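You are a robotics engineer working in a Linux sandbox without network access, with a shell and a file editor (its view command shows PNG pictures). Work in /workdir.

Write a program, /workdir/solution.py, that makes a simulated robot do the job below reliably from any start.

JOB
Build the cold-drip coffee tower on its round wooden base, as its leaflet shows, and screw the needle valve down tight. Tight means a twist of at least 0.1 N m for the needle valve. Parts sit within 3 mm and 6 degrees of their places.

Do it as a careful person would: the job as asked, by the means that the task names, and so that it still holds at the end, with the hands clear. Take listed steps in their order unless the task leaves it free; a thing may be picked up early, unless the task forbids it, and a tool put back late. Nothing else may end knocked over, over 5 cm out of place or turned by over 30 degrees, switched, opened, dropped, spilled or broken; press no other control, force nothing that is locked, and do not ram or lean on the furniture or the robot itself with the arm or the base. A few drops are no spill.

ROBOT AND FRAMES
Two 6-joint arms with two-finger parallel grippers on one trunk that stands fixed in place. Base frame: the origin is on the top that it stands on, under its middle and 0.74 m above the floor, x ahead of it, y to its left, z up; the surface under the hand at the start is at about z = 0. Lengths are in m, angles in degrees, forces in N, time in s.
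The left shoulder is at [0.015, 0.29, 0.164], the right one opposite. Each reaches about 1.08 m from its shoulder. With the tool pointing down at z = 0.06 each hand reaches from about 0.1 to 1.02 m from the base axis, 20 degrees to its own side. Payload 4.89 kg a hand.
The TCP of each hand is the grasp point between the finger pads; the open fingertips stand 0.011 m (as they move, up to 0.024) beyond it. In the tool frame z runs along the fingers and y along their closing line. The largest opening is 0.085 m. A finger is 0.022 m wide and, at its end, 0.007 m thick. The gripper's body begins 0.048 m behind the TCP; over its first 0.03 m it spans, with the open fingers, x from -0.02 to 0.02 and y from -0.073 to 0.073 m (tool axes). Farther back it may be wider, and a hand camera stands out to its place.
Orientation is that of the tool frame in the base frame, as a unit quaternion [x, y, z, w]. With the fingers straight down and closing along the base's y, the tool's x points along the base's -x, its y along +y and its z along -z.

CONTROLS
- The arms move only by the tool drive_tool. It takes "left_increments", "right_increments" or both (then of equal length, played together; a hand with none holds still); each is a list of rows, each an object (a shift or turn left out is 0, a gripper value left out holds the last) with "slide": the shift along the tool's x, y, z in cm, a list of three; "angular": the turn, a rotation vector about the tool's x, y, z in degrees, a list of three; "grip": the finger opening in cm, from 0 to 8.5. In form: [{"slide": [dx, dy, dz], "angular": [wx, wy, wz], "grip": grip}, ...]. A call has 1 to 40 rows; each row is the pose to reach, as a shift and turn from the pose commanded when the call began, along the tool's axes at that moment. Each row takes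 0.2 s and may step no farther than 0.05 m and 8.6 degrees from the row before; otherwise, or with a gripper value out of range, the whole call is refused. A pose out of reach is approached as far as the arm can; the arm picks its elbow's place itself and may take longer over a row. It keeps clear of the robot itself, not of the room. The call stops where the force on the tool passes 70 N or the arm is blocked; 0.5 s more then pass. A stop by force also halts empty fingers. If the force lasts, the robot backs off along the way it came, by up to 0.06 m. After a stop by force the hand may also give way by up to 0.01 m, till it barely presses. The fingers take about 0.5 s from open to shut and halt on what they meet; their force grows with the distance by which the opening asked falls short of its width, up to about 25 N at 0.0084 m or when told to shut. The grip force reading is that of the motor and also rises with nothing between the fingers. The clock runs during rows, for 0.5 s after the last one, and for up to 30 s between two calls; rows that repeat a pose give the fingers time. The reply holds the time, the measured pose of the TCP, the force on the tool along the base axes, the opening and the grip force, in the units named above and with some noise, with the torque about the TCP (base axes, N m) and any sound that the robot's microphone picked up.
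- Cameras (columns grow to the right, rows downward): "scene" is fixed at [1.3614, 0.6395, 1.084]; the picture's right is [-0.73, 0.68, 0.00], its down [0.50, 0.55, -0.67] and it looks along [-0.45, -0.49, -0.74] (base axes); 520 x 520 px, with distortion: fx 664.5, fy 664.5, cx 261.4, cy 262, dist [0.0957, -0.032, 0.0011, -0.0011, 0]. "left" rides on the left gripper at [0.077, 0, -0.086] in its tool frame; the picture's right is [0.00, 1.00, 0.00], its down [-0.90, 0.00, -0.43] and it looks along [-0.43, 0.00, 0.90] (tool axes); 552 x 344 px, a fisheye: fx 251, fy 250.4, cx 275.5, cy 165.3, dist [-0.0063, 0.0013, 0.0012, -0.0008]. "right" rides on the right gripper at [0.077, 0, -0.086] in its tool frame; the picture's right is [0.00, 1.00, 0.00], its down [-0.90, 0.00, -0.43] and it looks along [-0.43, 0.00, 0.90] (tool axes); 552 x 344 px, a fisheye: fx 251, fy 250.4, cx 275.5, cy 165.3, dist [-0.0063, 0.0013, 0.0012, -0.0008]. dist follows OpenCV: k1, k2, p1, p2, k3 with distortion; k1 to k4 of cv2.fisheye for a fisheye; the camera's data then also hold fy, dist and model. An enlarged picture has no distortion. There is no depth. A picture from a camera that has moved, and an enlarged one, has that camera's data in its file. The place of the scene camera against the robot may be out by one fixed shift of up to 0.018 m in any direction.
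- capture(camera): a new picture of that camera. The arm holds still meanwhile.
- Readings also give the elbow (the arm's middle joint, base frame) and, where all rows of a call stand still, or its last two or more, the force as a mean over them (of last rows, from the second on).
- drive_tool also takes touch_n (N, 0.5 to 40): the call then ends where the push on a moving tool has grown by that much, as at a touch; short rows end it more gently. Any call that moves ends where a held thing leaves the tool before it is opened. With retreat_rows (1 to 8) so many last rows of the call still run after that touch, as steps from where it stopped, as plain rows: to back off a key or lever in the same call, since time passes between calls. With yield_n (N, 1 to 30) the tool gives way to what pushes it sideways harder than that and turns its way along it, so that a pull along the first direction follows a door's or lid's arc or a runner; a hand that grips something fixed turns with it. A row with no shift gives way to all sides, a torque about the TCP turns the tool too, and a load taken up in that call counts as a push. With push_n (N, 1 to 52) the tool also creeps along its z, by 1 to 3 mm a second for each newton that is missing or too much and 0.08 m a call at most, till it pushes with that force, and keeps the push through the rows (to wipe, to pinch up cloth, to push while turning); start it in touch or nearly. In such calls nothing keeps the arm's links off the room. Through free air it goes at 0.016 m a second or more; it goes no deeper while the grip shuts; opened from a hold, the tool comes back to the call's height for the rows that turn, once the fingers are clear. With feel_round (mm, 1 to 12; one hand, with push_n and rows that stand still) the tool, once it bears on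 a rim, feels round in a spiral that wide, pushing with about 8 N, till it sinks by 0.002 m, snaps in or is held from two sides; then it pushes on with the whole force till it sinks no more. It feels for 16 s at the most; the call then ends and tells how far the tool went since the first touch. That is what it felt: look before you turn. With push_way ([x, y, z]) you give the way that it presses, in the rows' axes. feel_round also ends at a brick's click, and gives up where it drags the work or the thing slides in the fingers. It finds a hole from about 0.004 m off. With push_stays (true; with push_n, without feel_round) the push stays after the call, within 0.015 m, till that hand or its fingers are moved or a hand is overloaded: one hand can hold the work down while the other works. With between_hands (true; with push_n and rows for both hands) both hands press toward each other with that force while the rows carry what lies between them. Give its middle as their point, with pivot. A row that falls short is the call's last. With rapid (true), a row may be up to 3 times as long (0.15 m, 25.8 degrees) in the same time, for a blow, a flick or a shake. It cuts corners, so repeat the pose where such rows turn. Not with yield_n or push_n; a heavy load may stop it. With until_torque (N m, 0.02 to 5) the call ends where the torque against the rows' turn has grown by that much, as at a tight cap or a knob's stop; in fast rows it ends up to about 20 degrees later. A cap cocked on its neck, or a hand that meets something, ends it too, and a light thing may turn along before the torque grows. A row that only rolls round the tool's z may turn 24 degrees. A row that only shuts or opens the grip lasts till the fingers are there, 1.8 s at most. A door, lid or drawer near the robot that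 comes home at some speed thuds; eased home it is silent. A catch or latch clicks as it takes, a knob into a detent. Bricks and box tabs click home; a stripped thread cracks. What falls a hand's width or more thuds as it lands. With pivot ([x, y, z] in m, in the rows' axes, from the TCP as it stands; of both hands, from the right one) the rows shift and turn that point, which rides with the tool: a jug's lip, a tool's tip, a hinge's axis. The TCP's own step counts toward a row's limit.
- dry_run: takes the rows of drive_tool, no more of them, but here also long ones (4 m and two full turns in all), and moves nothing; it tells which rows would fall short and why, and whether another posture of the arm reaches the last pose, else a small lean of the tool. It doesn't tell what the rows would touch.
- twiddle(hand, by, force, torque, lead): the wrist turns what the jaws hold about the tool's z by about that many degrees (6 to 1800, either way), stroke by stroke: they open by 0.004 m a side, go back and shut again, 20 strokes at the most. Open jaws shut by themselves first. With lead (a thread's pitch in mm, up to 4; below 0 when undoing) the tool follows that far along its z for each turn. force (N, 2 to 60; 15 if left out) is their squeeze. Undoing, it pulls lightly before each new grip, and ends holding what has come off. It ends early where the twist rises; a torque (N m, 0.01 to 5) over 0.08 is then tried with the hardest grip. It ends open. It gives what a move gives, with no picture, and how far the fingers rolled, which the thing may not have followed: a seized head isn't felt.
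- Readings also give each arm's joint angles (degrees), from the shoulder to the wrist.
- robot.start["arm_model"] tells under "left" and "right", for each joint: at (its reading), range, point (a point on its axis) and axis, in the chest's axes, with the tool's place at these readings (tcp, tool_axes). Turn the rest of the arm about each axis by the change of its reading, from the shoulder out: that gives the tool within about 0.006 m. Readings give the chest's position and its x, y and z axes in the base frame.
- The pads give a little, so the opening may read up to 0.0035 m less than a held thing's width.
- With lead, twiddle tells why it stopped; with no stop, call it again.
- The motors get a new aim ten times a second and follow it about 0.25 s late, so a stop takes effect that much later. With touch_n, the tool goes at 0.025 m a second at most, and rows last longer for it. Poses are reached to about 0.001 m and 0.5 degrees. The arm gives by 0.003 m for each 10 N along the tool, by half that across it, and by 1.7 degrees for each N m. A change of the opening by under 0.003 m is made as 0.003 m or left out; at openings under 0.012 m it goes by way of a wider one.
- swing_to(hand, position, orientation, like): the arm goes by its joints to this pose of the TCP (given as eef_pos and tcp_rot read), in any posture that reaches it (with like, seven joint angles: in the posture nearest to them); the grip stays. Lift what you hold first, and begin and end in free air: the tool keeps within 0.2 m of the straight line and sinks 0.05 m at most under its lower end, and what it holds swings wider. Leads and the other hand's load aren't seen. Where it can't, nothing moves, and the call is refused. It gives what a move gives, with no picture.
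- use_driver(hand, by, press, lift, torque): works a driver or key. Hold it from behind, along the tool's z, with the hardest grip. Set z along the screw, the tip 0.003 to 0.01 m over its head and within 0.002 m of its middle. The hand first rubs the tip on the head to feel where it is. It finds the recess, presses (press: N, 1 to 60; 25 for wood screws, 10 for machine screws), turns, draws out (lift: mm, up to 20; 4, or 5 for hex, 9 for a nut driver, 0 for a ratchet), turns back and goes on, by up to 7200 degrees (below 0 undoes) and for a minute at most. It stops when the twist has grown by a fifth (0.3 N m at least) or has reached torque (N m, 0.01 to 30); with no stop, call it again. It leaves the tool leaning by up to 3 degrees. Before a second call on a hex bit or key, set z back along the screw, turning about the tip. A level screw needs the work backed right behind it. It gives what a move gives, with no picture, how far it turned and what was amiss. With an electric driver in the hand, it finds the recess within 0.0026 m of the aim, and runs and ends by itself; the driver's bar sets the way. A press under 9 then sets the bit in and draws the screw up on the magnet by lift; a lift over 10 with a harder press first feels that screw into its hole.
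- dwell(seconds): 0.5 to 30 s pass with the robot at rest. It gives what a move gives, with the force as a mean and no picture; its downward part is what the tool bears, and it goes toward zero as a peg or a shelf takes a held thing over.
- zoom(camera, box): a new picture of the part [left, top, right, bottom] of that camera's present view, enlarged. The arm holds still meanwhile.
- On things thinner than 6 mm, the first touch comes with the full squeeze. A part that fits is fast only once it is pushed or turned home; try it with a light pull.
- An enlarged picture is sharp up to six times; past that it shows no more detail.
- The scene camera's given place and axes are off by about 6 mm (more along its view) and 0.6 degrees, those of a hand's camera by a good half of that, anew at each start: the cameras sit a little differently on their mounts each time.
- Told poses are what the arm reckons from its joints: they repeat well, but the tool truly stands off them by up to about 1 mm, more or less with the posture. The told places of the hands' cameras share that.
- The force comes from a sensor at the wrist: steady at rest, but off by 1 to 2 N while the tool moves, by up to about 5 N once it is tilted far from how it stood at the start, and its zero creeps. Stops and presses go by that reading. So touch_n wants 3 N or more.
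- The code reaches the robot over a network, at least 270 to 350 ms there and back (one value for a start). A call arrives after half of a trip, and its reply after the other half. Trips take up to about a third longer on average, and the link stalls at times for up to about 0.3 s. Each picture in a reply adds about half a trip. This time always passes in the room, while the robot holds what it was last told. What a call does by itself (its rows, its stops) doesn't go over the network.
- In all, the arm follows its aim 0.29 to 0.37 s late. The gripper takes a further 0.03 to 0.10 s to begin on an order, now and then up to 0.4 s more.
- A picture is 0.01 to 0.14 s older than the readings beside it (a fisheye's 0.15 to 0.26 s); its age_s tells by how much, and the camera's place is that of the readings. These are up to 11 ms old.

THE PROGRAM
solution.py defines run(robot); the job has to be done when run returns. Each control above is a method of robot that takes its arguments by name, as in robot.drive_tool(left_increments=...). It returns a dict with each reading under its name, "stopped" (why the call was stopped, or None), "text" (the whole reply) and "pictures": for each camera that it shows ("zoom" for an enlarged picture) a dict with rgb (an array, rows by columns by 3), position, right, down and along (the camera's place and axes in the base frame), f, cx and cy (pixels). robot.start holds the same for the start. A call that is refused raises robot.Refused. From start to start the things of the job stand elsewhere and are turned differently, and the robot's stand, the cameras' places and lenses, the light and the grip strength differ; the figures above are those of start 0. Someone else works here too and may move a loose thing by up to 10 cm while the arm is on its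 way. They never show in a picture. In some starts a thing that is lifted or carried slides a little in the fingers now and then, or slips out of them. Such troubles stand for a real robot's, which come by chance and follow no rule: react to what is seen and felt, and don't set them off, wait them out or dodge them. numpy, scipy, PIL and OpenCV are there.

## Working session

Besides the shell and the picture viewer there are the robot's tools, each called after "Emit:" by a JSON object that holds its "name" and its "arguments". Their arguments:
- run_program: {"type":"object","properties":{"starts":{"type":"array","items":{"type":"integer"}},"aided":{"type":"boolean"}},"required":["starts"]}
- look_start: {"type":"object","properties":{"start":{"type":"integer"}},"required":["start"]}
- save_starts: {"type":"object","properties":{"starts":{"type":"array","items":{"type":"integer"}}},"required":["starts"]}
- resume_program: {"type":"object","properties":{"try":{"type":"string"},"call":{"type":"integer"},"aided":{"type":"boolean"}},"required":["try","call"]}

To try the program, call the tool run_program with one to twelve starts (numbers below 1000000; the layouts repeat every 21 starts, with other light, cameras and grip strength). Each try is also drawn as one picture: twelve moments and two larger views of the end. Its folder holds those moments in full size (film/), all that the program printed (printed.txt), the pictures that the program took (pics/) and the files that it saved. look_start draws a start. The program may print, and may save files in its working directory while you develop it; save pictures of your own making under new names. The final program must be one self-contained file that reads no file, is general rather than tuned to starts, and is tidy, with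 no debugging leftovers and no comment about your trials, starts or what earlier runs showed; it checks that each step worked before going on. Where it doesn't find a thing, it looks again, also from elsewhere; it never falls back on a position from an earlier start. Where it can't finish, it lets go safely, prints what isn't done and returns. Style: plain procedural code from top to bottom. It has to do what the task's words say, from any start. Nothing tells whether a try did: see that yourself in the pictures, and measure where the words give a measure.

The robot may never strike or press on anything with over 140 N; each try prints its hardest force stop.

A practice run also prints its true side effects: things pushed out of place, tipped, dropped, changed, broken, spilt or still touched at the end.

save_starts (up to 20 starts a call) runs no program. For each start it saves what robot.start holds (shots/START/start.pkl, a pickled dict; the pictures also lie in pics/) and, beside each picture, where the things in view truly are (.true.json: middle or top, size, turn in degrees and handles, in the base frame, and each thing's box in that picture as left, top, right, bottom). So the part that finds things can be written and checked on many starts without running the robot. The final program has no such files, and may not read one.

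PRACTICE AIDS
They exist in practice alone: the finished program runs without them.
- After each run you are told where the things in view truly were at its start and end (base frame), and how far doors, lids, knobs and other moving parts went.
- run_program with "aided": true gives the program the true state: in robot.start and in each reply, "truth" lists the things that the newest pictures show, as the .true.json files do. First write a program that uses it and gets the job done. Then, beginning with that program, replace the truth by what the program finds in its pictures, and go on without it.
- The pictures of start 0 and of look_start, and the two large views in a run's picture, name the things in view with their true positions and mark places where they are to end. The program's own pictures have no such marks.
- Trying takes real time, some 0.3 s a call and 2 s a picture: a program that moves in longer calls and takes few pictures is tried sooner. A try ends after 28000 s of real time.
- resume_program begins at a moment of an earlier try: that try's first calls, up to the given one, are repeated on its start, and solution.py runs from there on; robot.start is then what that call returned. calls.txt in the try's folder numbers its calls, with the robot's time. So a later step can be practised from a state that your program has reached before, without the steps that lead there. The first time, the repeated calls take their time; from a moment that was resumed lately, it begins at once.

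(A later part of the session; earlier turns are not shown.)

Emit:
{"name": "run_program", "arguments": {"starts": [8,19,1,15], "aided": true}}

```text
start 8: the program ran to its end; ended at 1848 s after 755 calls; force stops 0; side effects: none; picture: runs/035_start8/film.png
truly, at the start (base frame, m): tower base middle [0.859, 0.176, 0.01], turned -89.0 degrees; tower post middle [0.727, 0.001, 0.07], turned 91.0 degrees; tower post middle [0.684, -0.127, 0.07], turned 91.0 degrees; tower post middle [0.683, -0.085, 0.07], turned 91.0 degrees; tower post middle [0.682, -0.043, 0.07], turned 91.0 degrees; tower post middle [0.681, -0.001, 0.07], turned 91.0 degrees; tower post middle [0.68, 0.041, 0.07], turned 91.0 degrees; brass finial middle [0.799, -0.153, 0.013], turned 8.0 degrees; brass finial middle [1.002, -0.106, 0.013], turned 39.0 degrees; brass finial middle [0.871, -0.155, 0.013], turned -6.0 degrees; tower ring middle [0.922, 0.504, 0.01], turned 176.0 degrees; tower ring middle [0.755, 0.535, 0.01], turned -86.0 degrees; small carafe middle [0.793, 0.315, 0.036], turned 59.0 degrees; drip funnel middle [0.934, 0.303, 0.009], turned -88.0 degrees; amber coffee chamber middle [0.729, 0.418, 0.033], turned -178.0 degrees; stemmed filter middle [0.714, 0.182, 0.027], turned -59.0 degrees
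truly, at the end (base frame, m): tower base middle [0.859, 0.176, 0.01], turned -89.0 degrees; tower post middle [0.83, 0.223, 0.183], turned 94.0 degrees; tower post middle [0.913, 0.177, 0.068], turned 143.0 degrees; tower post middle [0.833, 0.128, 0.068], turned 93.0 degrees; tower post middle [0.83, 0.223, 0.068], turned 92.0 degrees; tower post middle [0.914, 0.177, 0.182], turned -36.0 degrees; tower post middle [0.833, 0.128, 0.183], turned 44.0 degrees; brass finial middle [0.914, 0.177, 0.254], turned 142.0 degrees; brass finial middle [0.754, -0.391, 0.009], turned 156.0 degrees; brass finial middle [0.833, 0.128, 0.254], turned -74.0 degrees; tower ring middle [0.859, 0.176, 0.125], turned 152.0 degrees; tower ring middle [0.859, 0.176, 0.24], turned 151.0 degrees; small carafe middle [0.859, 0.177, 0.052], turned 61.0 degrees; drip funnel middle [0.859, 0.176, 0.09], turned -87.0 degrees; amber coffee chamber middle [0.859, 0.176, 0.14], turned -126.0 degrees; stemmed filter middle [0.859, 0.175, 0.138], turned 23.0 degrees
devjob.Trouble: the finial has moved

start 19: the program ran to its end; ended at 291 s after 134 calls; force stops 0; side effects: none; picture: runs/035_start19/film.png
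truly, at the start (base frame, m): tower base middle [0.866, 0.125, 0.01], turned 87.0 degrees; tower post middle [0.783, -0.043, 0.07], turned 90.0 degrees; tower post middle [0.737, -0.169, 0.07], turned 90.0 degrees; tower post middle [0.737, -0.127, 0.07], turned 90.0 degrees; tower post middle [0.737, -0.085, 0.07], turned 90.0 degrees; tower post middle [0.737, -0.043, 0.07], turned 90.0 degrees; tower post middle [0.737, -0.001, 0.07], turned 90.0 degrees; brass finial middle [0.751, 0.049, 0.013], turned -160.0 degrees; brass finial middle [0.792, -0.244, 0.009], turned -155.0 degrees; brass finial middle [0.886, -0.232, 0.013], turned -120.0 degrees; tower ring middle [0.961, 0.457, 0.01], turned -178.0 degrees; tower ring middle [0.793, 0.45, 0.01], turned 171.0 degrees; small carafe middle [0.756, 0.309, 0.036], turned 93.0 degrees; drip funnel middle [1.002, 0.143, 0.009], turned 86.0 degrees; amber coffee chamber middle [0.979, 0.288, 0.033], turned 151.0 degrees; stemmed filter middle [0.984, 0.066, 0.027], turned 35.0 degrees
truly, at the end (base frame, m): tower base middle [0.866, 0.125, 0.01], turned 87.0 degrees; tower post middle [0.783, -0.043, 0.07], turned 90.0 degrees; tower post middle [0.737, -0.169, 0.07], turned 90.0 degrees; tower post middle [0.737, -0.127, 0.07], turned 90.0 degrees; tower post middle [0.737, -0.085, 0.07], turned 90.0 degrees; tower post middle [0.737, -0.043, 0.07], turned 90.0 degrees; tower post middle [0.737, -0.001, 0.07], turned 90.0 degrees; brass finial middle [0.751, 0.049, 0.013], turned -160.0 degrees; brass finial middle [0.792, -0.244, 0.009], turned -155.0 degrees; brass finial middle [0.886, -0.232, 0.013], turned -120.0 degrees; tower ring middle [0.961, 0.457, 0.01], turned -178.0 degrees; tower ring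 middle [0.793, 0.45, 0.01], turned 171.0 degrees; small carafe middle [0.756, 0.309, 0.036], turned 93.0 degrees; drip funnel middle [1.002, 0.143, 0.009], turned 86.0 degrees; amber coffee chamber middle [0.979, 0.288, 0.033], turned 151.0 degrees; stemmed filter middle [0.984, 0.066, 0.027], turned 35.0 degrees
devjob.Trouble: parts cannot be found: finial

start 1: the program ran to its end; ended at 1522 s after 721 calls; force stops 0; side effects: none; picture: runs/035_start1/film.png
truly, at the start (base frame, m): tower base middle [0.864, 0.204, 0.01], turned 102.0 degrees; tower post middle [0.791, 0.031, 0.07], turned 92.0 degrees; tower post middle [0.75, -0.096, 0.07], turned 92.0 degrees; tower post middle [0.749, -0.054, 0.07], turned 92.0 degrees; tower post middle [0.747, -0.012, 0.07], turned 92.0 degrees; tower post middle [0.745, 0.03, 0.07], turned 92.0 degrees; tower post middle [0.744, 0.072, 0.07], turned 92.0 degrees; brass finial middle [0.894, -0.127, 0.013], turned -111.0 degrees; brass finial middle [0.836, -0.028, 0.009], turned -88.0 degrees; brass finial middle [0.934, 0.064, 0.013], turned -129.0 degrees; tower ring middle [0.979, 0.467, 0.01], turned 16.0 degrees; tower ring middle [0.782, 0.545, 0.01], turned 97.0 degrees; small carafe middle [0.722, 0.373, 0.036], turned 101.0 degrees; drip funnel middle [0.934, 0.34, 0.009], turned 1.0 degrees; amber coffee chamber middle [0.83, 0.375, 0.033], turned 93.0 degrees; stemmed filter middle [0.861, 0.069, 0.027], turned -110.0 degrees
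truly, at the end (base frame, m): tower base middle [0.864, 0.205, 0.01], turned 101.0 degrees; tower post middle [0.811, 0.194, 0.182], turned 93.0 degrees; tower post middle [0.901, 0.164, 0.067], turned 122.0 degrees; tower post middle [0.882, 0.257, 0.068], turned 94.0 degrees; tower post middle [0.81, 0.194, 0.068], turned 88.0 degrees; tower post middle [0.901, 0.163, 0.182], turned 172.0 degrees; tower post middle [0.883, 0.257, 0.182], turned 143.0 degrees; brass finial middle [0.883, 0.257, 0.254], turned -102.0 degrees; brass finial middle [0.811, 0.195, 0.254], turned -54.0 degrees; brass finial middle [0.9, 0.163, 0.254], turned -117.0 degrees; tower ring middle [0.865, 0.205, 0.24], turned -19.0 degrees; tower ring middle [0.865, 0.205, 0.125], turned 101.0 degrees; small carafe middle [0.864, 0.204, 0.052], turned 102.0 degrees; drip funnel middle [0.865, 0.204, 0.09], turned 2.0 degrees; amber coffee chamber middle [0.865, 0.205, 0.14], turned 134.0 degrees; stemmed filter middle [0.866, 0.204, 0.138], turned -40.0 degrees
DONE 720 1521.4 112.25571965

start 15: the program ran to its end; ended at 1396 s after 624 calls; force stops 0; side effects: none; picture: runs/035_start15/film.png
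truly, at the start (base frame, m): tower base middle [0.794, 0.226, 0.01], turned -100.0 degrees; tower post middle [0.783, 0.057, 0.07], turned 90.0 degrees; tower post middle [0.737, -0.069, 0.07], turned 90.0 degrees; tower post middle [0.737, -0.027, 0.07], turned 90.0 degrees; tower post middle [0.737, 0.015, 0.07], turned 90.0 degrees; tower post middle [0.737, 0.057, 0.07], turned 90.0 degrees; tower post middle [0.737, 0.099, 0.07], turned 90.0 degrees; brass finial middle [0.825, -0.024, 0.013], turned -68.0 degrees; brass finial middle [0.739, -0.163, 0.013], turned -170.0 degrees; brass finial middle [0.953, 0.086, 0.013], turned -20.0 degrees; tower ring middle [0.96, 0.5, 0.01], turned -168.0 degrees; tower ring middle [0.784, 0.538, 0.01], turned 89.0 degrees; small carafe middle [0.792, 0.4, 0.036], turned 111.0 degrees; drip funnel middle [0.901, 0.359, 0.009], turned 102.0 degrees; amber coffee chamber middle [1.019, 0.257, 0.033], turned 166.0 degrees; stemmed filter middle [1.018, 0.124, 0.027], turned 166.0 degrees
truly, at the end (base frame, m): tower base middle [0.795, 0.227, 0.01], turned -100.0 degrees; tower post middle [0.76, 0.185, 0.182], turned 88.0 degrees; tower post middle [0.849, 0.218, 0.067], turned 91.0 degrees; tower post middle [0.776, 0.279, 0.068], turned 90.0 degrees; tower post middle [0.76, 0.185, 0.068], turned 88.0 degrees; tower post middle [0.849, 0.218, 0.182], turned 91.0 degrees; tower post middle [0.776, 0.279, 0.182], turned 89.0 degrees; brass finial middle [0.76, 0.185, 0.254], turned -153.0 degrees; brass finial middle [0.777, 0.279, 0.254], turned 98.0 degrees; brass finial middle [0.85, 0.218, 0.254], turned 102.0 degrees; tower ring middle [0.795, 0.227, 0.125], turned 140.0 degrees; tower ring middle [0.795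, 0.227, 0.24], turned 140.0 degrees; small carafe middle [0.795, 0.227, 0.052], turned 108.0 degrees; drip funnel middle [0.794, 0.227, 0.09], turned 102.0 degrees; amber coffee chamber middle [0.796, 0.228, 0.14], turned 157.0 degrees; stemmed filter middle [0.796, 0.227, 0.138], turned 167.0 degrees
DONE 624 1396.2 99.341271076
```

```bash
cd /workdir; cat > lp.sh <<'EOF'
#!/bin/bash
# events only
grep -v '@call' runs/$1/log.txt | grep -v '  short \[.* -\?[012]\.[0-9]\] 0$\|  short \[.* [34]\.[0-9]\] 0.004$\|drive . touch_n\|^      [0-9]* drive .  z\|^  [0-9][0-9][0-9] ' | grep -v 'plan take .* merit=0.[3-9].*style=[01]' | sed 's/ number=[0-9]*//; s/ opening=[0-9.]*//; s/^plan //; s/\.0\b//g; s/^ *//' | cut -c1-${2:-100} | tr '\n' ';' | fold -w 2000
EOF
chmod +x lp.sh; ./lp.sh 035_start8; echo; echo; cat runs/035_start19/log.txt | head
```

```text
survey [] 4;surveyed;learnt;relocate lid 0.6357 [860 640 0] [0 0 1];relocate vessel 0.8213 [840 20 0] [0 0 1];take needle merit=0.183 hand=right turn=20 lean=-15 style=0;pull finial right [0.4] [0] [36] [-0 -20];TRUTH @94 finial now at [1001 -127 13];pull finial right [0.3] [350] [36] [-5.2 -19.3];TRUTH @103 finial now at [1003 -159 14];search finial 2 None None;search finial 4 None None;search finial 16 None None;search finial 28 None None;TROUBLE the finial cannot be found;search finial 2 None None;search finial 4 None None;search finial 16 None None;search finial 28 None None;TROUBLE the finial cannot be found;search finial 2 None None;search finial 4 None None;search finial 16 None None;search finial 28 [1003.9 -154 0] [0 0 1];take needle merit=0.177 hand=right turn=170 lean=15 style=0;pull finial right [0.7] [170] [-36] [-5.2 -19.3];search finial 2 None None;search finial 4 [1004.5 -153.8 0] [0 0 1];pull finial right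 [0.7] [170] [-36] [-5.2 -19.3];TRUTH @335 finial now at [998 -178 14];pull finial right [0.4] [50] [12] [-17.3 10];search finial 2 [998.9 -176.5 0] [0 0 1];pull finial right [0.4] [50] [12] [-17.3 10];search finial 2 [998.9 -176.8 0] [0 0 1];pull finial right [0.4] [50] [12] [-17.3 10];search finial 2 [998.9 -176.7 0] [0 0 1];pull finial right [0.5] [230] [-12] [-17.3 10];TRUTH @383 finial now at [981 -167 13];pull finial right [0.9] [230] [-12] [-17.3 10];TRUTH @392 finial now at [963 -158 13];pull finial right [0.5] [200] [0] [-17.3 -10];TRUTH @401 finial now at [944 -165 13];pull finial right [1] [160] [0] [-4.8 -1.3];TRUTH @411 finial now at [940 -167 13];staged;TRUTH @437 carafe now at [859 177 52];TRUTH @452 funnel now at [859 176 90];TRUTH @467 post now at [913 177 68];TRUTH @482 post now at [833 128 68];short [-0.5 0.3 6.3] 0;TRUTH @506 post now at [830 223 68];TRUTH @527 ring now at [859 176 125];TRUTH @542 chamber now at [859 176 140];short [-0.3 -0.2 6.7] 0.007;TRUTH @557 filter now at [859 175 138];TRUTH @589 post now at [914 177 183];T
RUTH @604 post now at [833 128 183];TRUTH @620 post now at [831 223 183];TRUTH @641 ring now at [859 176 240];relocate finial 0.8773 [705 -41.8 22.5] [0 0 1];TRUTH @656 finial now at [704 -39 35];TRUTH @672 finial now at [914 177 254];TRUTH @688 finial now at [833 128 254];relocate finial 0.7794 [770 -360 0] [0 0 1];TRUTH @704 finial now at [768 -359 13];TRUTH @711 finial now at [754 -391 9];TROUBLE the fingers have missed the finial;search finial 2 [755.6 -388 0] [0 0 1];TROUBLE the finial has moved;search finial 2 [755.7 -387.1 0] [0 0 1];TROUBLE the finial has moved;search finial 2 [755.6 -387.3 0] [0 0 1];TROUBLE the finial has moved;search finial 2 [755.8 -387.1 0] [0 0 1];TROUBLE the finial has moved;search finial 2 [755.8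 -387.3 0] [0 0 1];TROUBLE the finial has moved;search finial 2 [755.5 -387.1 0] [0 0 1];TROUBLE the finial has moved;search finial 2 [755.7 -387 0] [0 0 1];TROUBLE the finial has moved;Traceback (most recent call last):;File "/workdir/src/n_build.py", line 59, in build_step;take(job, thing, plan);~~~~^^^^^^^^^^^^^^^^^^;File "/workdir/src/k_act.py", line 156, in take;raise Trouble(f"the {kind} has moved");devjob.Trouble: the finial has moved;

  survey ['finial'] 4
  survey ['finial'] 4
  survey ['finial'] 4
Traceback (most recent call last):
  File "solution.py", line 4, in go
    job=begin(robot); low=survey(job); keep(low,'low.pkl'); note('plan','surveyed')
                          ~~~~~~^^^^^
  File "/workdir/src/j_survey.py", line 64, in survey
    raise Trouble("parts cannot be found: " + ", ".join(missing))
devjob.Trouble: parts cannot be found: finial
```

```bash
cd /workdir; ./lp.sh 035_start1 | sed 's/[0-9]* drive [^;]*;//g'; echo; echo; ./lp.sh 035_start15 | sed 's/[0-9]* drive [^;]*;//g'; echo; grep -A60 'plan screw' runs/035_start15/log.txt | grep 'until\|stroke' | tail -8 | cut -c1-170;  tail -12 runs/035_start1/log.txt | cut -c1-170
```

```text
survey [] 5;surveyed;learnt;pull finial left [1] [100] [0] [5.2 -19.3];TRUTH @65 finial now at [841 -48 9];pull finial left [1] [130] [0] [5.2 -19.3];TRUTH @74 finial now at [845 -71 9];pull finial left [0.9] [90] [-12] [-0 -20];TRUTH @83 finial now at [849 -90 9];pull finial left [0.9] [100] [-12] [-0 -20];TRUTH @92 finial now at [852 -112 9];pull finial left [0.9] [110] [-12] [-0 -20];TRUTH @101 finial now at [858 -140 9];relocate finial 0.8969 [740 270 0] [0 0 1];TRUTH @125 finial now at [740 269 13];TROUBLE the needle has slipped out of the fingers;search needle 2 [792.1 67 5.8] [0 0 1];TROUBLE the needle has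 moved;pull sieve left [0.4] [150] [-36] [-15 26];pull sieve left [0.8] [130] [-36] [-15 26];pull sieve left [0.8] [140] [-24] [-15 26];pull sieve left [0.9] [120] [-24] [-15 26];pull sieve left [0.9] [110] [-24] [0 5];relocate sieve 0.9333 [920 630 0] [0 0 1];pull vessel left [0.6] [150] [-12] [-60 0];pull vessel left [0.9] [120] [-12] [-4.3 2.5];pull vessel left [0.9] [120] [-12] [-3.5 3.5];relocate vessel 0.8708 [770 670 0] [0 0 1];staged;TRUTH @285 carafe now at [864 204 52];TRUTH @300 funnel now at [865 204 90];TRUTH @316 post now at [901 164 68];TRUTH @332 post now at [881 256 68];TRUTH @348 post now at [811 193 68];TRUTH @369 ring now at [864 204 125];TRUTH @384 chamber now at [865 205 140];short [0.2 -0.3 6.5] 0.007;TRUTH @399 filter now at [866 204 138];TRUTH @429 post now at [901 164 183];TRUTH @444 post now at [882 256 183];TRUTH @459 post now at [811 194 183];TRUTH @480 ring now at [864 204 240];TRUTH @495 finial now at [901 163 254];relocate finial 0.9165 [769.7 -10.4 22.5] [0 0 1];TRUTH @510 finial now at [771 -9 35];TRUTH @526 finial now at [882 256 254];relocate finial 0.354 [813.3 -251.7 9] [0.5 0.9 0];take finial merit=0.194 hand=right turn=360 lean=85 style=2;TRUTH @541 finial now at [818 -238 9];take finial merit=0.354 hand=right turn=180 lean=-65 style=2;TRUTH @556 finial now at [811 193 254];relocate lid 0.6495 [769.7 -10.4 22.5] [0 0 1
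];screw worth=5.25 holder=right hand=left [5 0 -5 -10 -15 -20 -25 -30 -35 -40 -45 -50 -55 -60 -65];stroke 70.01 ;stroke 69.96 ;stroke 69.85 ;stroke 70.17 ;stroke 70.26 ;stroke 69.97 ;stroke 70.17 ;stroke 69.96 ;stroke 70.17 ;stroke 70.25 ;stroke 70.25 ;stroke 69.9 ;stroke 70.32 ;stroke 70.1 ;stroke 30.03 ;stroke 29.97 ;stroke 30.27 ;stroke 29.95 ;stroke 23.06 stopped in row 12 (left hand): th
e torque grew by the amount asked; the commanded pose ;stroke 1.328 stopped in row 4 (left hand): the torque grew by the amount asked; the commanded pose i;stroke 8.5 ;DONE 720 1521.4 112.25571965;

survey [] 5;surveyed;learnt;pull finial left [1] [110] [0] [-0 -20];TRUTH @65 finial now at [823 -45 13];pull finial left [0.9] [0] [12] [-0 -20];TRUTH @74 finial now at [825 -66 13];pull finial left [0.9] [0] [12] [-0 -20];TRUTH @83 finial now at [826 -86 13];pull finial left [0.6] [350] [12] [-0 -20];TRUTH @92 finial now at [826 -107 13];relocate finial 0.7521 [820 670 0] [0 0 1];take finial merit=0.251 hand=left turn=140 lean=-25 style=0;TRUTH @117 finial now at [821 671 13];take needle merit=0.205 hand=left turn=60 lean=25 style=0;TRUTH @120 carafe now at [821 355 36];pull vessel left [0.3] [330] [12] [-56.6 56.6];pull vessel left [0.7] [0] [0] [-4.8 1.3];relocate vessel 0.9542 [920 650 0] [0 0 1];short [0.2 0.5 -3.4] 0;pull filter left [0.6] [150] [-36] [-30 0];TRUTH @178 filter now at [989 124 27];pull filter left [0.8] [130] [-36] [-20 0];TRUTH @187 filter now at [971 125 27];pull filter left [0.9] [150] [-24] [-2.5 4.3];TRUTH @196 filter now at [968 129 27];short [-0.4 0.4 11.4] 0;staged;search carafe 2 [820.4 354.8 0] [0 0 1];TROUBLE the carafe has moved;TRUTH @238 carafe now at [794 226 52];TRUTH @253 funnel now at [793 226 90];TRUTH @269 post now at [847 217 68];TRUTH @284 post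 now at [775 278 68];TRUTH @299 post now at [759 184 68];TRUTH @320 ring now at [793 226 125];TRUTH @335 chamber now at [794 227 140];short [0.7 -0.2 20.9] 0.021;TRUTH @350 filter now at [794 226 138];TRUTH @380 post now at [847 217 183];TRUTH @395 post now at [774 277 183];TRUTH @410 post now at [759 184 183];TRUTH @431 ring now at [794 226 240];TRUTH @446 finial now at [848 217 254];TRUTH @462 finial now at [774 277 254];TRUTH @477 finial now at [759 184 254];relocate lid 0.4628 [760 -55.6 22.5] [0 0 1];screw worth=7.93 holder=right hand=left [325 320 315 310 305 300 295 290 285 280 275 270 265 260 255;TRUTH @547 finial now at [778 280 254];stroke 95.23 ;556 drive l until_torque z=344.4 F=[5.5 3.2 1.7
] M=[0.20 0.08 0.00] w=21.8 g=40 ;stroke 94.88 ;stroke 94.84 ;stroke 94.96 ;stroke 94.89 ;stroke 95.03 ;stroke 94.88 ;stroke 94.94 ;stroke 95.11 ;stroke 94.96 ;stroke 29.96 ;stroke 29.87 ;stroke 29.92 ;stroke 29.89 ;stroke 16.6 stopped in row 9 (left hand): the torque grew by the amount asked; the commanded pose is;stroke 5.275 stopped in row 4 (left hand): the torque grew by the amount asked; the commanded pose i;stroke 8.52 ;DONE 624 1396.2 99.341271076;
      588 drive l until_torque z=343.6 F=[5.2 2.8 4.0] M=[0.02 0.00 0.00] w=21.8 g=39 
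  stroke 94.96 
      592 drive l until_torque z=343.3 F=[1.8 3.9 2.1] M=[-0.14 0.10 -0.03] w=21.8 g=40 
  stroke 29.96 
      596 drive l until_torque z=342.9 F=[2.8 3.3 1.6] M=[-0.20 0.08 -0.09] w=21.8 g=40 
  stroke 29.87 
      600 drive l until_torque z=343.3 F=[1.6 4.6 1.8] M=[-0.10 0.11 -0.04] w=21.8 g=40 
  stroke 29.92 
      705 drive l  z=341.3 F=[2.1 -1.2 -3.1] M=[-0.11 0.01 -0.11] w=30.8 g=0 
  stroke 23.06 stopped in row 12 (left hand): the torque grew by the amount asked; the commanded pose is now the measured one
      707 drive l  z=341.0 F=[1.5 -1.0 -1.3] M=[0.00 0.02 0.00] w=21.5 g=21 
      708 drive l until_torque z=341.0 F=[1.1 -0.4 -1.1] M=[-0.02 -0.06 -0.15] w=21.5 g=21 stopped in row 4 (left hand): the torque grew by the amount asked; the commande
      709 drive l  z=340.9 F=[1.4 -1.0 -1.7] M=[0.01 0.01 0.00] w=30.8 g=0 
  stroke 1.328 stopped in row 4 (left hand): the torque grew by the amount asked; the commanded pose is now the measured one
      711 drive l  z=341.0 F=[1.1 -1.4 -1.9] M=[0.04 0.01 0.04] w=21.5 g=21 
      713 drive l  z=339.9 F=[1.2 -1.1 -2.1] M=[-0.01 -0.02 -0.01] w=30.8 g=0 
  stroke 8.5 
      715 drive l  z=340.6 F=[1.6 -0.5 -2.2] M=[-0.06 -0.01 -0.05] w=30.8 g=0 
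      718 drive r  z=297.6 F=[1.3 2.0 1.2] M=[-0.30 0.04 0.19] w=73.7 g=0 
DONE 720 1521.4 112.25571965
```

```bash
cd /workdir && wc -l src/*.py && ls runs | tail -20
```

```text
   18 src/a_head.py
   84 src/b_arm.py
   74 src/c_parts.py
  175 src/d_room.py
   90 src/e_move.py
  240 src/f_sight.py
   15 src/g_look.py
  183 src/h_find.py
  127 src/i_plan.py
   86 src/j_survey.py
  241 src/k_act.py
  278 src/l_stage.py
   94 src/m_screw.py
   84 src/n_build.py
   31 src/o_run.py
 1820 total
021_start5
022_start0
023_start0
024_start0
025_start0
026_start0
027_start0
028_start0
029_start0
030_start0
031_start0
032_start0
033_start0
034_start15
034_start16
034_start8
035_start1
035_start15
035_start19
035_start8
```

```bash
cd /workdir && cat src/a_head.py src/b_arm.py src/c_parts.py
```

```text
import contextlib

import cv2
import numpy as np
from scipy import ndimage
from scipy.optimize import least_squares
from scipy.sparse.csgraph import dijkstra
from scipy.spatial.transform import Rotation

MM = 0.001
UP = np.array([0.0, 0.0, 1.0])
SIDE = {"left": 1.0, "right": -1.0}
OTHER = {"left": "right", "right": "left"}


class Trouble(Exception):
    """A step cannot be finished."""


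# ---------------------------------------------------------------- the arms

JOINT_LIMITS = np.array([[-100, 100], [-60, 105], [14, 155], [-60, 265], [15, 165], [-172, 172]], float)
CAMERA_IN_TOOL = np.array([0.077, 0.0, -0.086])


def tool_axes(heading, lean):
    """Tool orientations with a level closing line: the camera stands opposite to the heading,
    and the fingers lean toward the heading (degrees)."""
    heading, lean = np.broadcast_arrays(heading, lean)
    angles = np.stack([heading, 180.0 - lean], -1)
    return Rotation.from_euler("ZY", angles, degrees=True).as_matrix()


def joints_for(hand, p, axes):
    """Joint angles (degrees) for TCP poses, elbow up; NaN where a pose is out of reach."""
    p, axes = np.atleast_2d(p), np.reshape(axes, (-1, 3, 3))
    s, x, z = SIDE[hand], axes[:, :, 0], axes[:, :, 2]
    d = p - 0.242 * z - [0.06, 0.42 * s, 0.164]
    turn = np.arctan2(d[:, 1], d[:, 0]) + s * np.arcsin(np.minimum(0.134 / np.hypot(d[:, 0], d[:, 1]), 1))
    out = np.c_[np.cos(turn), np.sin(turn), 0 * turn]
    pitch = np.arctan2(-(z * out).sum(1), -z[:, 2])
    link = np.cos(pitch)[:, None] * out - np.sin(pitch)[:, None] * UP
    r, h = ((d - 0.1 * link) * out).sum(1), (d - 0.1 * link)[:, 2]
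    bend = np.arccos(np.clip((r * r + h * h - 0.425**2 - 0.392**2) / (2 * 0.425 * 0.392), -1, 1))
    lift = np.arctan2(r, h) - np.arctan2(0.392 * np.sin(bend), 0.425 + 0.392 * np.cos(bend))
    swing = np.pi / 2 + np.arcsin(np.clip(s * (z * np.cross(UP, out)).sum(1), -1, 1))
    roll = -s * np.arctan2((np.cross(-link, x) * z).sum(1), (-link * x).sum(1))
    q = np.degrees(np.c_[-s * turn, lift, bend, lift + bend - pitch, swing, roll])
    q[:, 3] = (q[:, 3] + 76) % 360 - 76
    q[((q < JOINT_LIMITS[:, 0]) | (q > JOINT_LIMITS[:, 1])).any(1)] = np.nan
    return q


def arm_at(hand, q):
    """TCP places, tool axes, and the balls (middles, radii) that wrap the arm's links."""
    s, a = SIDE[hand], np.radians(np.atleast_2d(q))[:, :, None]
    out = np.cos(a[:, 0]) * [1, 0, 0] - s * np.sin(a[:, 0]) * [0, 1, 0]
    inward = -s * np.cross(UP, out)
    foot = np.array([0.06, 0.42 * s, 0.164]) + 0.007 * inward
    elbow = foot + 0.425 * (np.sin(a[:, 1]) * out + np.cos(a[:, 1]) * UP)
    wrist = elbow + 0.392 * (np.sin(a[:, 1] + a[:, 2]) * out + np.cos(a[:, 1] + a[:, 2]) * UP)
    pitch = a[:, 1] + a[:, 2] - a[:, 3]
    link = np.cos(pitch) * out - np.sin(pitch) * UP
    z = -np.sin(a[:, 4]) * (np.sin(pitch) * out + np.cos(pitch) * UP) + np.cos(a[:, 4]) * inward
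    x = -np.cos(a[:, 5]) * link + s * np.sin(a[:, 5]) * np.cross(z, link)
    second = wrist + 0.127 * inward
    third = second + 0.1 * link
    tubes = [(0.6 * elbow + 0.4 * foot + 0.131 * inward, elbow + 0.131 * inward, np.linspace(0.075, 0.088, 6)),
             (elbow + 0.1 * inward, elbow + 0.03 * inward, np.linspace(0.08, 0.065, 3)),
             (elbow, wrist, np.interp(np.linspace(0, 392, 28), [73, 102, 116, 275, 350, 392], [62, 45, 39, 39, 55, 66]) * MM),
             (wrist + 0.025 * inward, second, np.linspace(0.06, 0.046, 6)),
             (second - 0.02 * link, third, np.full(6, 0.046)),
             (third - 0.02 * z, third + 0.12 * z, np.linspace(0.048, 0.042, 8))]
    middles = [u[:, None] + (v - u)[:, None] * np.linspace(0, 1, len(r))[:, None] for u, v, r in tubes]
    radii = np.concatenate([r for _, _, r in tubes])
    return third + 0.242 * z, np.stack([x, np.cross(z, x), z], -1), np.concatenate(middles, 1), radii


def fingertip(opening):
    """How far the fingertips stand beyond the TCP."""
    return np.sqrt(0.0575**2 - (opening / 2 - 0.0057)**2) - 0.033


def gripper_balls(opening):
    """Balls (x, y, z, radius in the tool frame) that wrap the fingers, the gripper's body and the camera."""
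    y, tip = opening / 2, fingertip(opening)
    swing = np.arctan2(0.037, 0.044) - np.arcsin((y - 0.0057) / 0.0575)
    knuckle = np.array([0.0306 + 0.0317 * np.cos(swing - 0.119), -0.0835 + 0.0317 * np.sin(swing - 0.119)])
    side = [(x, y + 0.004, tip - d, 0.004) for x in (-0.007, 0, 0.007) for d in (0.004, 0.012, 0.02, 0.028, 0.036)]
    side += [(x, y + d, tip, 0) for x in (-0.011, 0.011) for d in (0, 0.007)]
    for x in (-1, 1):
        side += [(0.002 * x, y + 0.008, tip - 0.022, 0.006), (0.004 * x, y + 0.011, tip - 0.034, 0.008)]
        for t in (0, 0.5, 1):
            side.append((0.012 * x, (1 - t) * (y + 0.0075) + t * 0.0132, (1 - t) * (tip - 0.0445) - t * 0.0775, 0.008))
        for t in (0, 0.33, 0.67, 1):
            side.append((0.004 * x, *((1 - t) * np.array([y + 0.0255, tip - 0.051]) + t * knuckle), 0.011))
    side += [(0, 0.016, -0.069, 0.021), (0, 0.035, -0.085, 0.018), (0.083, 0.009, -0.1, 0.024)]
    side = np.array(side)
    body = [(0, 0, -0.097, 0.037), (0, 0, -0.12, 0.039), (0.055, 0, -0.115, 0.02)]
    body += [(-0.05, 0, z, 0.02) for z in (-0.069, -0.085, -0.1)]
    return np.vstack([side, side * [1, -1, 1, 1], body])


# ---------------------------------------------------------------- the parts

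# Each part is turned from a profile: (radius, height) in mm, from its foot up the outside and down the inside.
# The socket is the mouth of the needle's hole in the rack.
PROFILES = {
    "base": [(0, 0), (68.5, 0), (70, 1.5), (70, 18.5), (68.5, 20), (38.3, 20), (36.8, 18.5), (36.8, 17), (0, 17)],
    "ring": [(24.5, 0), (66.5, 0), (68, 1.5), (68, 18.5), (66.5, 20), (24.5, 20), (23.2, 18.5), (23.2, 1.5)],
    "post": [(0, 0), (4, 0), (5, 1), (5, 9.5), (6.5, 9.5), (7.5, 10.5), (7.5, 103.5), (6.5, 104.5), (5, 104.5), (5, 113), (4, 114), (0, 114)],
    "carafe": [(0, 0), (33, 0), (36, 3), (36, 23), (23, 55), (23, 72), (20, 72), (20, 55), (33, 23), (33, 3), (0, 3)],
    "funnel": [(3.7, 0), (17.2, 0), (19.2, 2), (19.2, 7), (27, 7), (27, 16), (26, 17), (7.5, 13), (3.7, 7)],
    "chamber": [(2, 0), (20.7, 0), (22.25, 1.5), (22.25, 28), (27.5, 28), (27.5, 66), (25, 66), (25, 34), (19.7, 28), (19.7, 2.5), (2, 2.5)],
    "filter": [(0, 0), (17.5, 0), (18.5, 1), (18.5, 3.5), (17.8, 4.2), (2, 4.2), (2, 42), (6.5, 42), (6.5, 52.5), (5, 54), (0, 54)],
    "sieve": [(0, 0), (23, 0), (24.5, 1.5), (24.5, 5), (27.5, 5), (27.5, 8), (27, 8.5), (6, 8.5), (6, 20.5), (4.5, 22), (0, 22)],
    "finial": [(0, 0), (4, 0), (5, 1), (5, 10), (8, 10), (9, 11), (9, 22), (7.4, 25.5), (0, 27)],
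    "vessel": [(3, 0), (20.7, 0), (22.25, 1.5), (22.25, 24.4), (29.5, 24.4), (29.5, 77), (27, 77), (27, 30), (19.7, 24), (19.7, 3), (7.5, 3), (7.5, 16), (6.5, 16), (3, 13)],
    "lid": [(3.8, 0), (24.8, 0), (26.3, 1.5), (26.3, 6), (29.3, 6), (29.3, 15.5), (27.8, 17), (5.3, 17), (3.8, 15.5)],
    "needle": [(0, 0), (1.6, 0), (3, 1.4), (3, 77), (10.8, 77), (10.8, 89), (9.8, 89.7), (0, 89.7)],
    "socket": [(0, 0), (3.7, 0), (3.7, 0.1), (0, 0.1)],
}
# The corners of each profile that show as edges even where they are not its outline.
CREASES = {"base": [4, 5, 7], "ring": [4, 5, 6], "post": [9, 10], "carafe": [5, 6], "funnel": [], "chamber": [5, 6], "filter": [7, 9],
           "sieve": [7, 8], "finial": [7], "vessel": [5, 6, 11, 13], "lid": [6, 7, 8], "needle": [6], "socket": [2]}
# The three post holes of the base and of a ring, in the part's frame.
HOLES = 0.054 * np.array([[np.cos(a), np.sin(a), 0] for a in np.radians([0, 120, 240])])
HOLE_RADIUS = 0.0056
GLASS = ("carafe", "chamber", "vessel")


def distance_table(profile):
    """The signed distance to a profile for each half millimetre of radius and height, from 10 mm under its foot."""
    inside = np.zeros((540, 340), np.uint8)
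    cv2.fillPoly(inside, [np.round((np.array(profile) + [0, 10]) * 64).astype(np.int32)], 1, shift=4)
    return np.float32(ndimage.distance_transform_edt(1 - inside) - ndimage.distance_transform_edt(inside))[::2, ::2] / 4 * MM


DISTANCES = {kind: distance_table(profile) for kind, profile in PROFILES.items()}
RADIUS = {kind: max(r for r, _ in profile) * MM for kind, profile in PROFILES.items()}
HEIGHT = {kind: max(z for _, z in profile) * MM for kind, profile in PROFILES.items()}

# Where on a part (radius, height) its colour shows, and the limits of that colour against the table's:
# the logarithms of brightness, of red over green and of green over blue.
WHITE = ((0.0, 1.0), (-0.14, 0.06), (-0.15, 0.1))
COLOURS = {
    "base": ((20, 17), ((-0.4, 0.8), (-0.14, 0.4), (0.05, 0.6))), "ring": ((40, 20), ((-1.0, 0.35), (0.04, 0.6), (0.0, 0.6))),
    "post": ((3, 95), ((-1.0, 0.6), (-0.1, 0.5), (0.15, 1.3))), "carafe": ((14, 40), ((-0.2, 0.5), (-0.1, 0.03), (-0.08, 0.06))),
    "funnel": ((18, 14), WHITE), "chamber": ((14, 40), ((-0.8, 0.25), (0.05, 0.5), (0.14, 1.3))),
    "filter": ((11, 4), WHITE), "sieve": ((21, 8), ((-0.2, 0.9), *WHITE[1:])),
    "finial": ((4, 20), ((-0.8, 0.4), (-0.12, 0.4), (0.55, 3.0))), "vessel": ((17, 45), ((-0.7, 0.3), (-0.5, -0.04), (-0.5, -0.03))),
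    "lid": ((17, 17), ((0.0, 0.8), (-0.14, 0.3), (-0.04, 0.45))), "needle": ((6, 90), ((-0.8, 0.4), (-0.12, 0.4), (0.4, 3.0))),
}
COUNTS = {"base": 1, "ring": 2, "carafe": 1, "funnel": 1, "chamber": 1, "filter": 1, "sieve": 1, "vessel": 1, "lid": 1, "finial": 3}
# The rack's size, the places of the posts and of the needle in it, and how high their feet stand there.
RACK = np.array([0.092, 0.214, 0.0225])
RACK_PLACES = [("post", -0.023, 0.042 * k, 0.013) for k in range(-2, 3)] + [("post", 0.023, 0.042, 0.013), ("needle", 0.023, 0.084, 0.0058)]
LEAFLET_HEIGHT, LEAFLET_LEAN, LEAFLET_FOOT = 0.259, 0.149, 0.195
RADIUS["leaflet"], HEIGHT["leaflet"] = 0.21, LEAFLET_HEIGHT
# The least share of a part's edges that must agree with a picture.
LEAST = {"base": 0.4, "ring": 0.38, "post": 0.35, "carafe": 0.42, "funnel": 0.5, "chamber": 0.36, "filter": 0.42, "sieve": 0.4,
         "finial": 0.42, "vessel": 0.36, "lid": 0.4, "needle": 0.38, "socket": 0.42}
# Parts that may lie on their side: the height of the foot's middle then, and how the axis rises (degrees).
LYING = {"finial": (0.009, 0), "post": (0.0075, 0), "needle": (0.003, 6), "filter": (0.0178, -13.5),
         "vessel": (0.0295, 0), "chamber": (0.0275, 0), "carafe": (0.036, 0)}
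# Where a part is pinched: its width there, the lowest height on its axis that the pads cover, the lowest height
# that a pad's corner may reach, and how much higher it can still be held (all in mm).
GRIPS = {"carafe": (46, 56.5, 0, 6), "funnel": (54, 6.5, 2, 3.5), "post": (15, 80, 0, 10), "ring": (47.5, 3, 2.5, 4), "chamber": (55, 45, 0, 10),
         "filter": (13, 42, 0, 3), "sieve": (12, 10, 10, 2.5), "finial": (18, 12, 11.7, 2.5), "vessel": (59, 55, 0, 11),
         "lid": (58.6, 7.2, 2, 2), "needle": (22, 78, 78, 2), "base": (33, 3, 2.5, 4)}
# The order of the leaflet: what comes next, the height of its foot over the base's foot, and how deep it goes in (mm).
STEPS = [("carafe", 17, 3), ("funnel", 82, 7), *[("post", 10.5, 9.5)] * 3, ("ring", 115, 9.5), ("chamber", 107, 28), ("filter", 111, 62),
         ("sieve", 168, 5), *[("post", 125.5, 9.5)] * 3, ("ring", 230, 9.5), *[("finial", 240, 10)] * 3, ("vessel", 225.6, 24.4),
         ("lid", 296.6, 6), ("needle", 238.4, 75.5)]
# Parts that may be let go some way (mm) over their seats, since they slide home by themselves.
SHORTS = {"filter": (0, 7, 14, 21), "finial": (0, 4), "post": (0, 4)}
```

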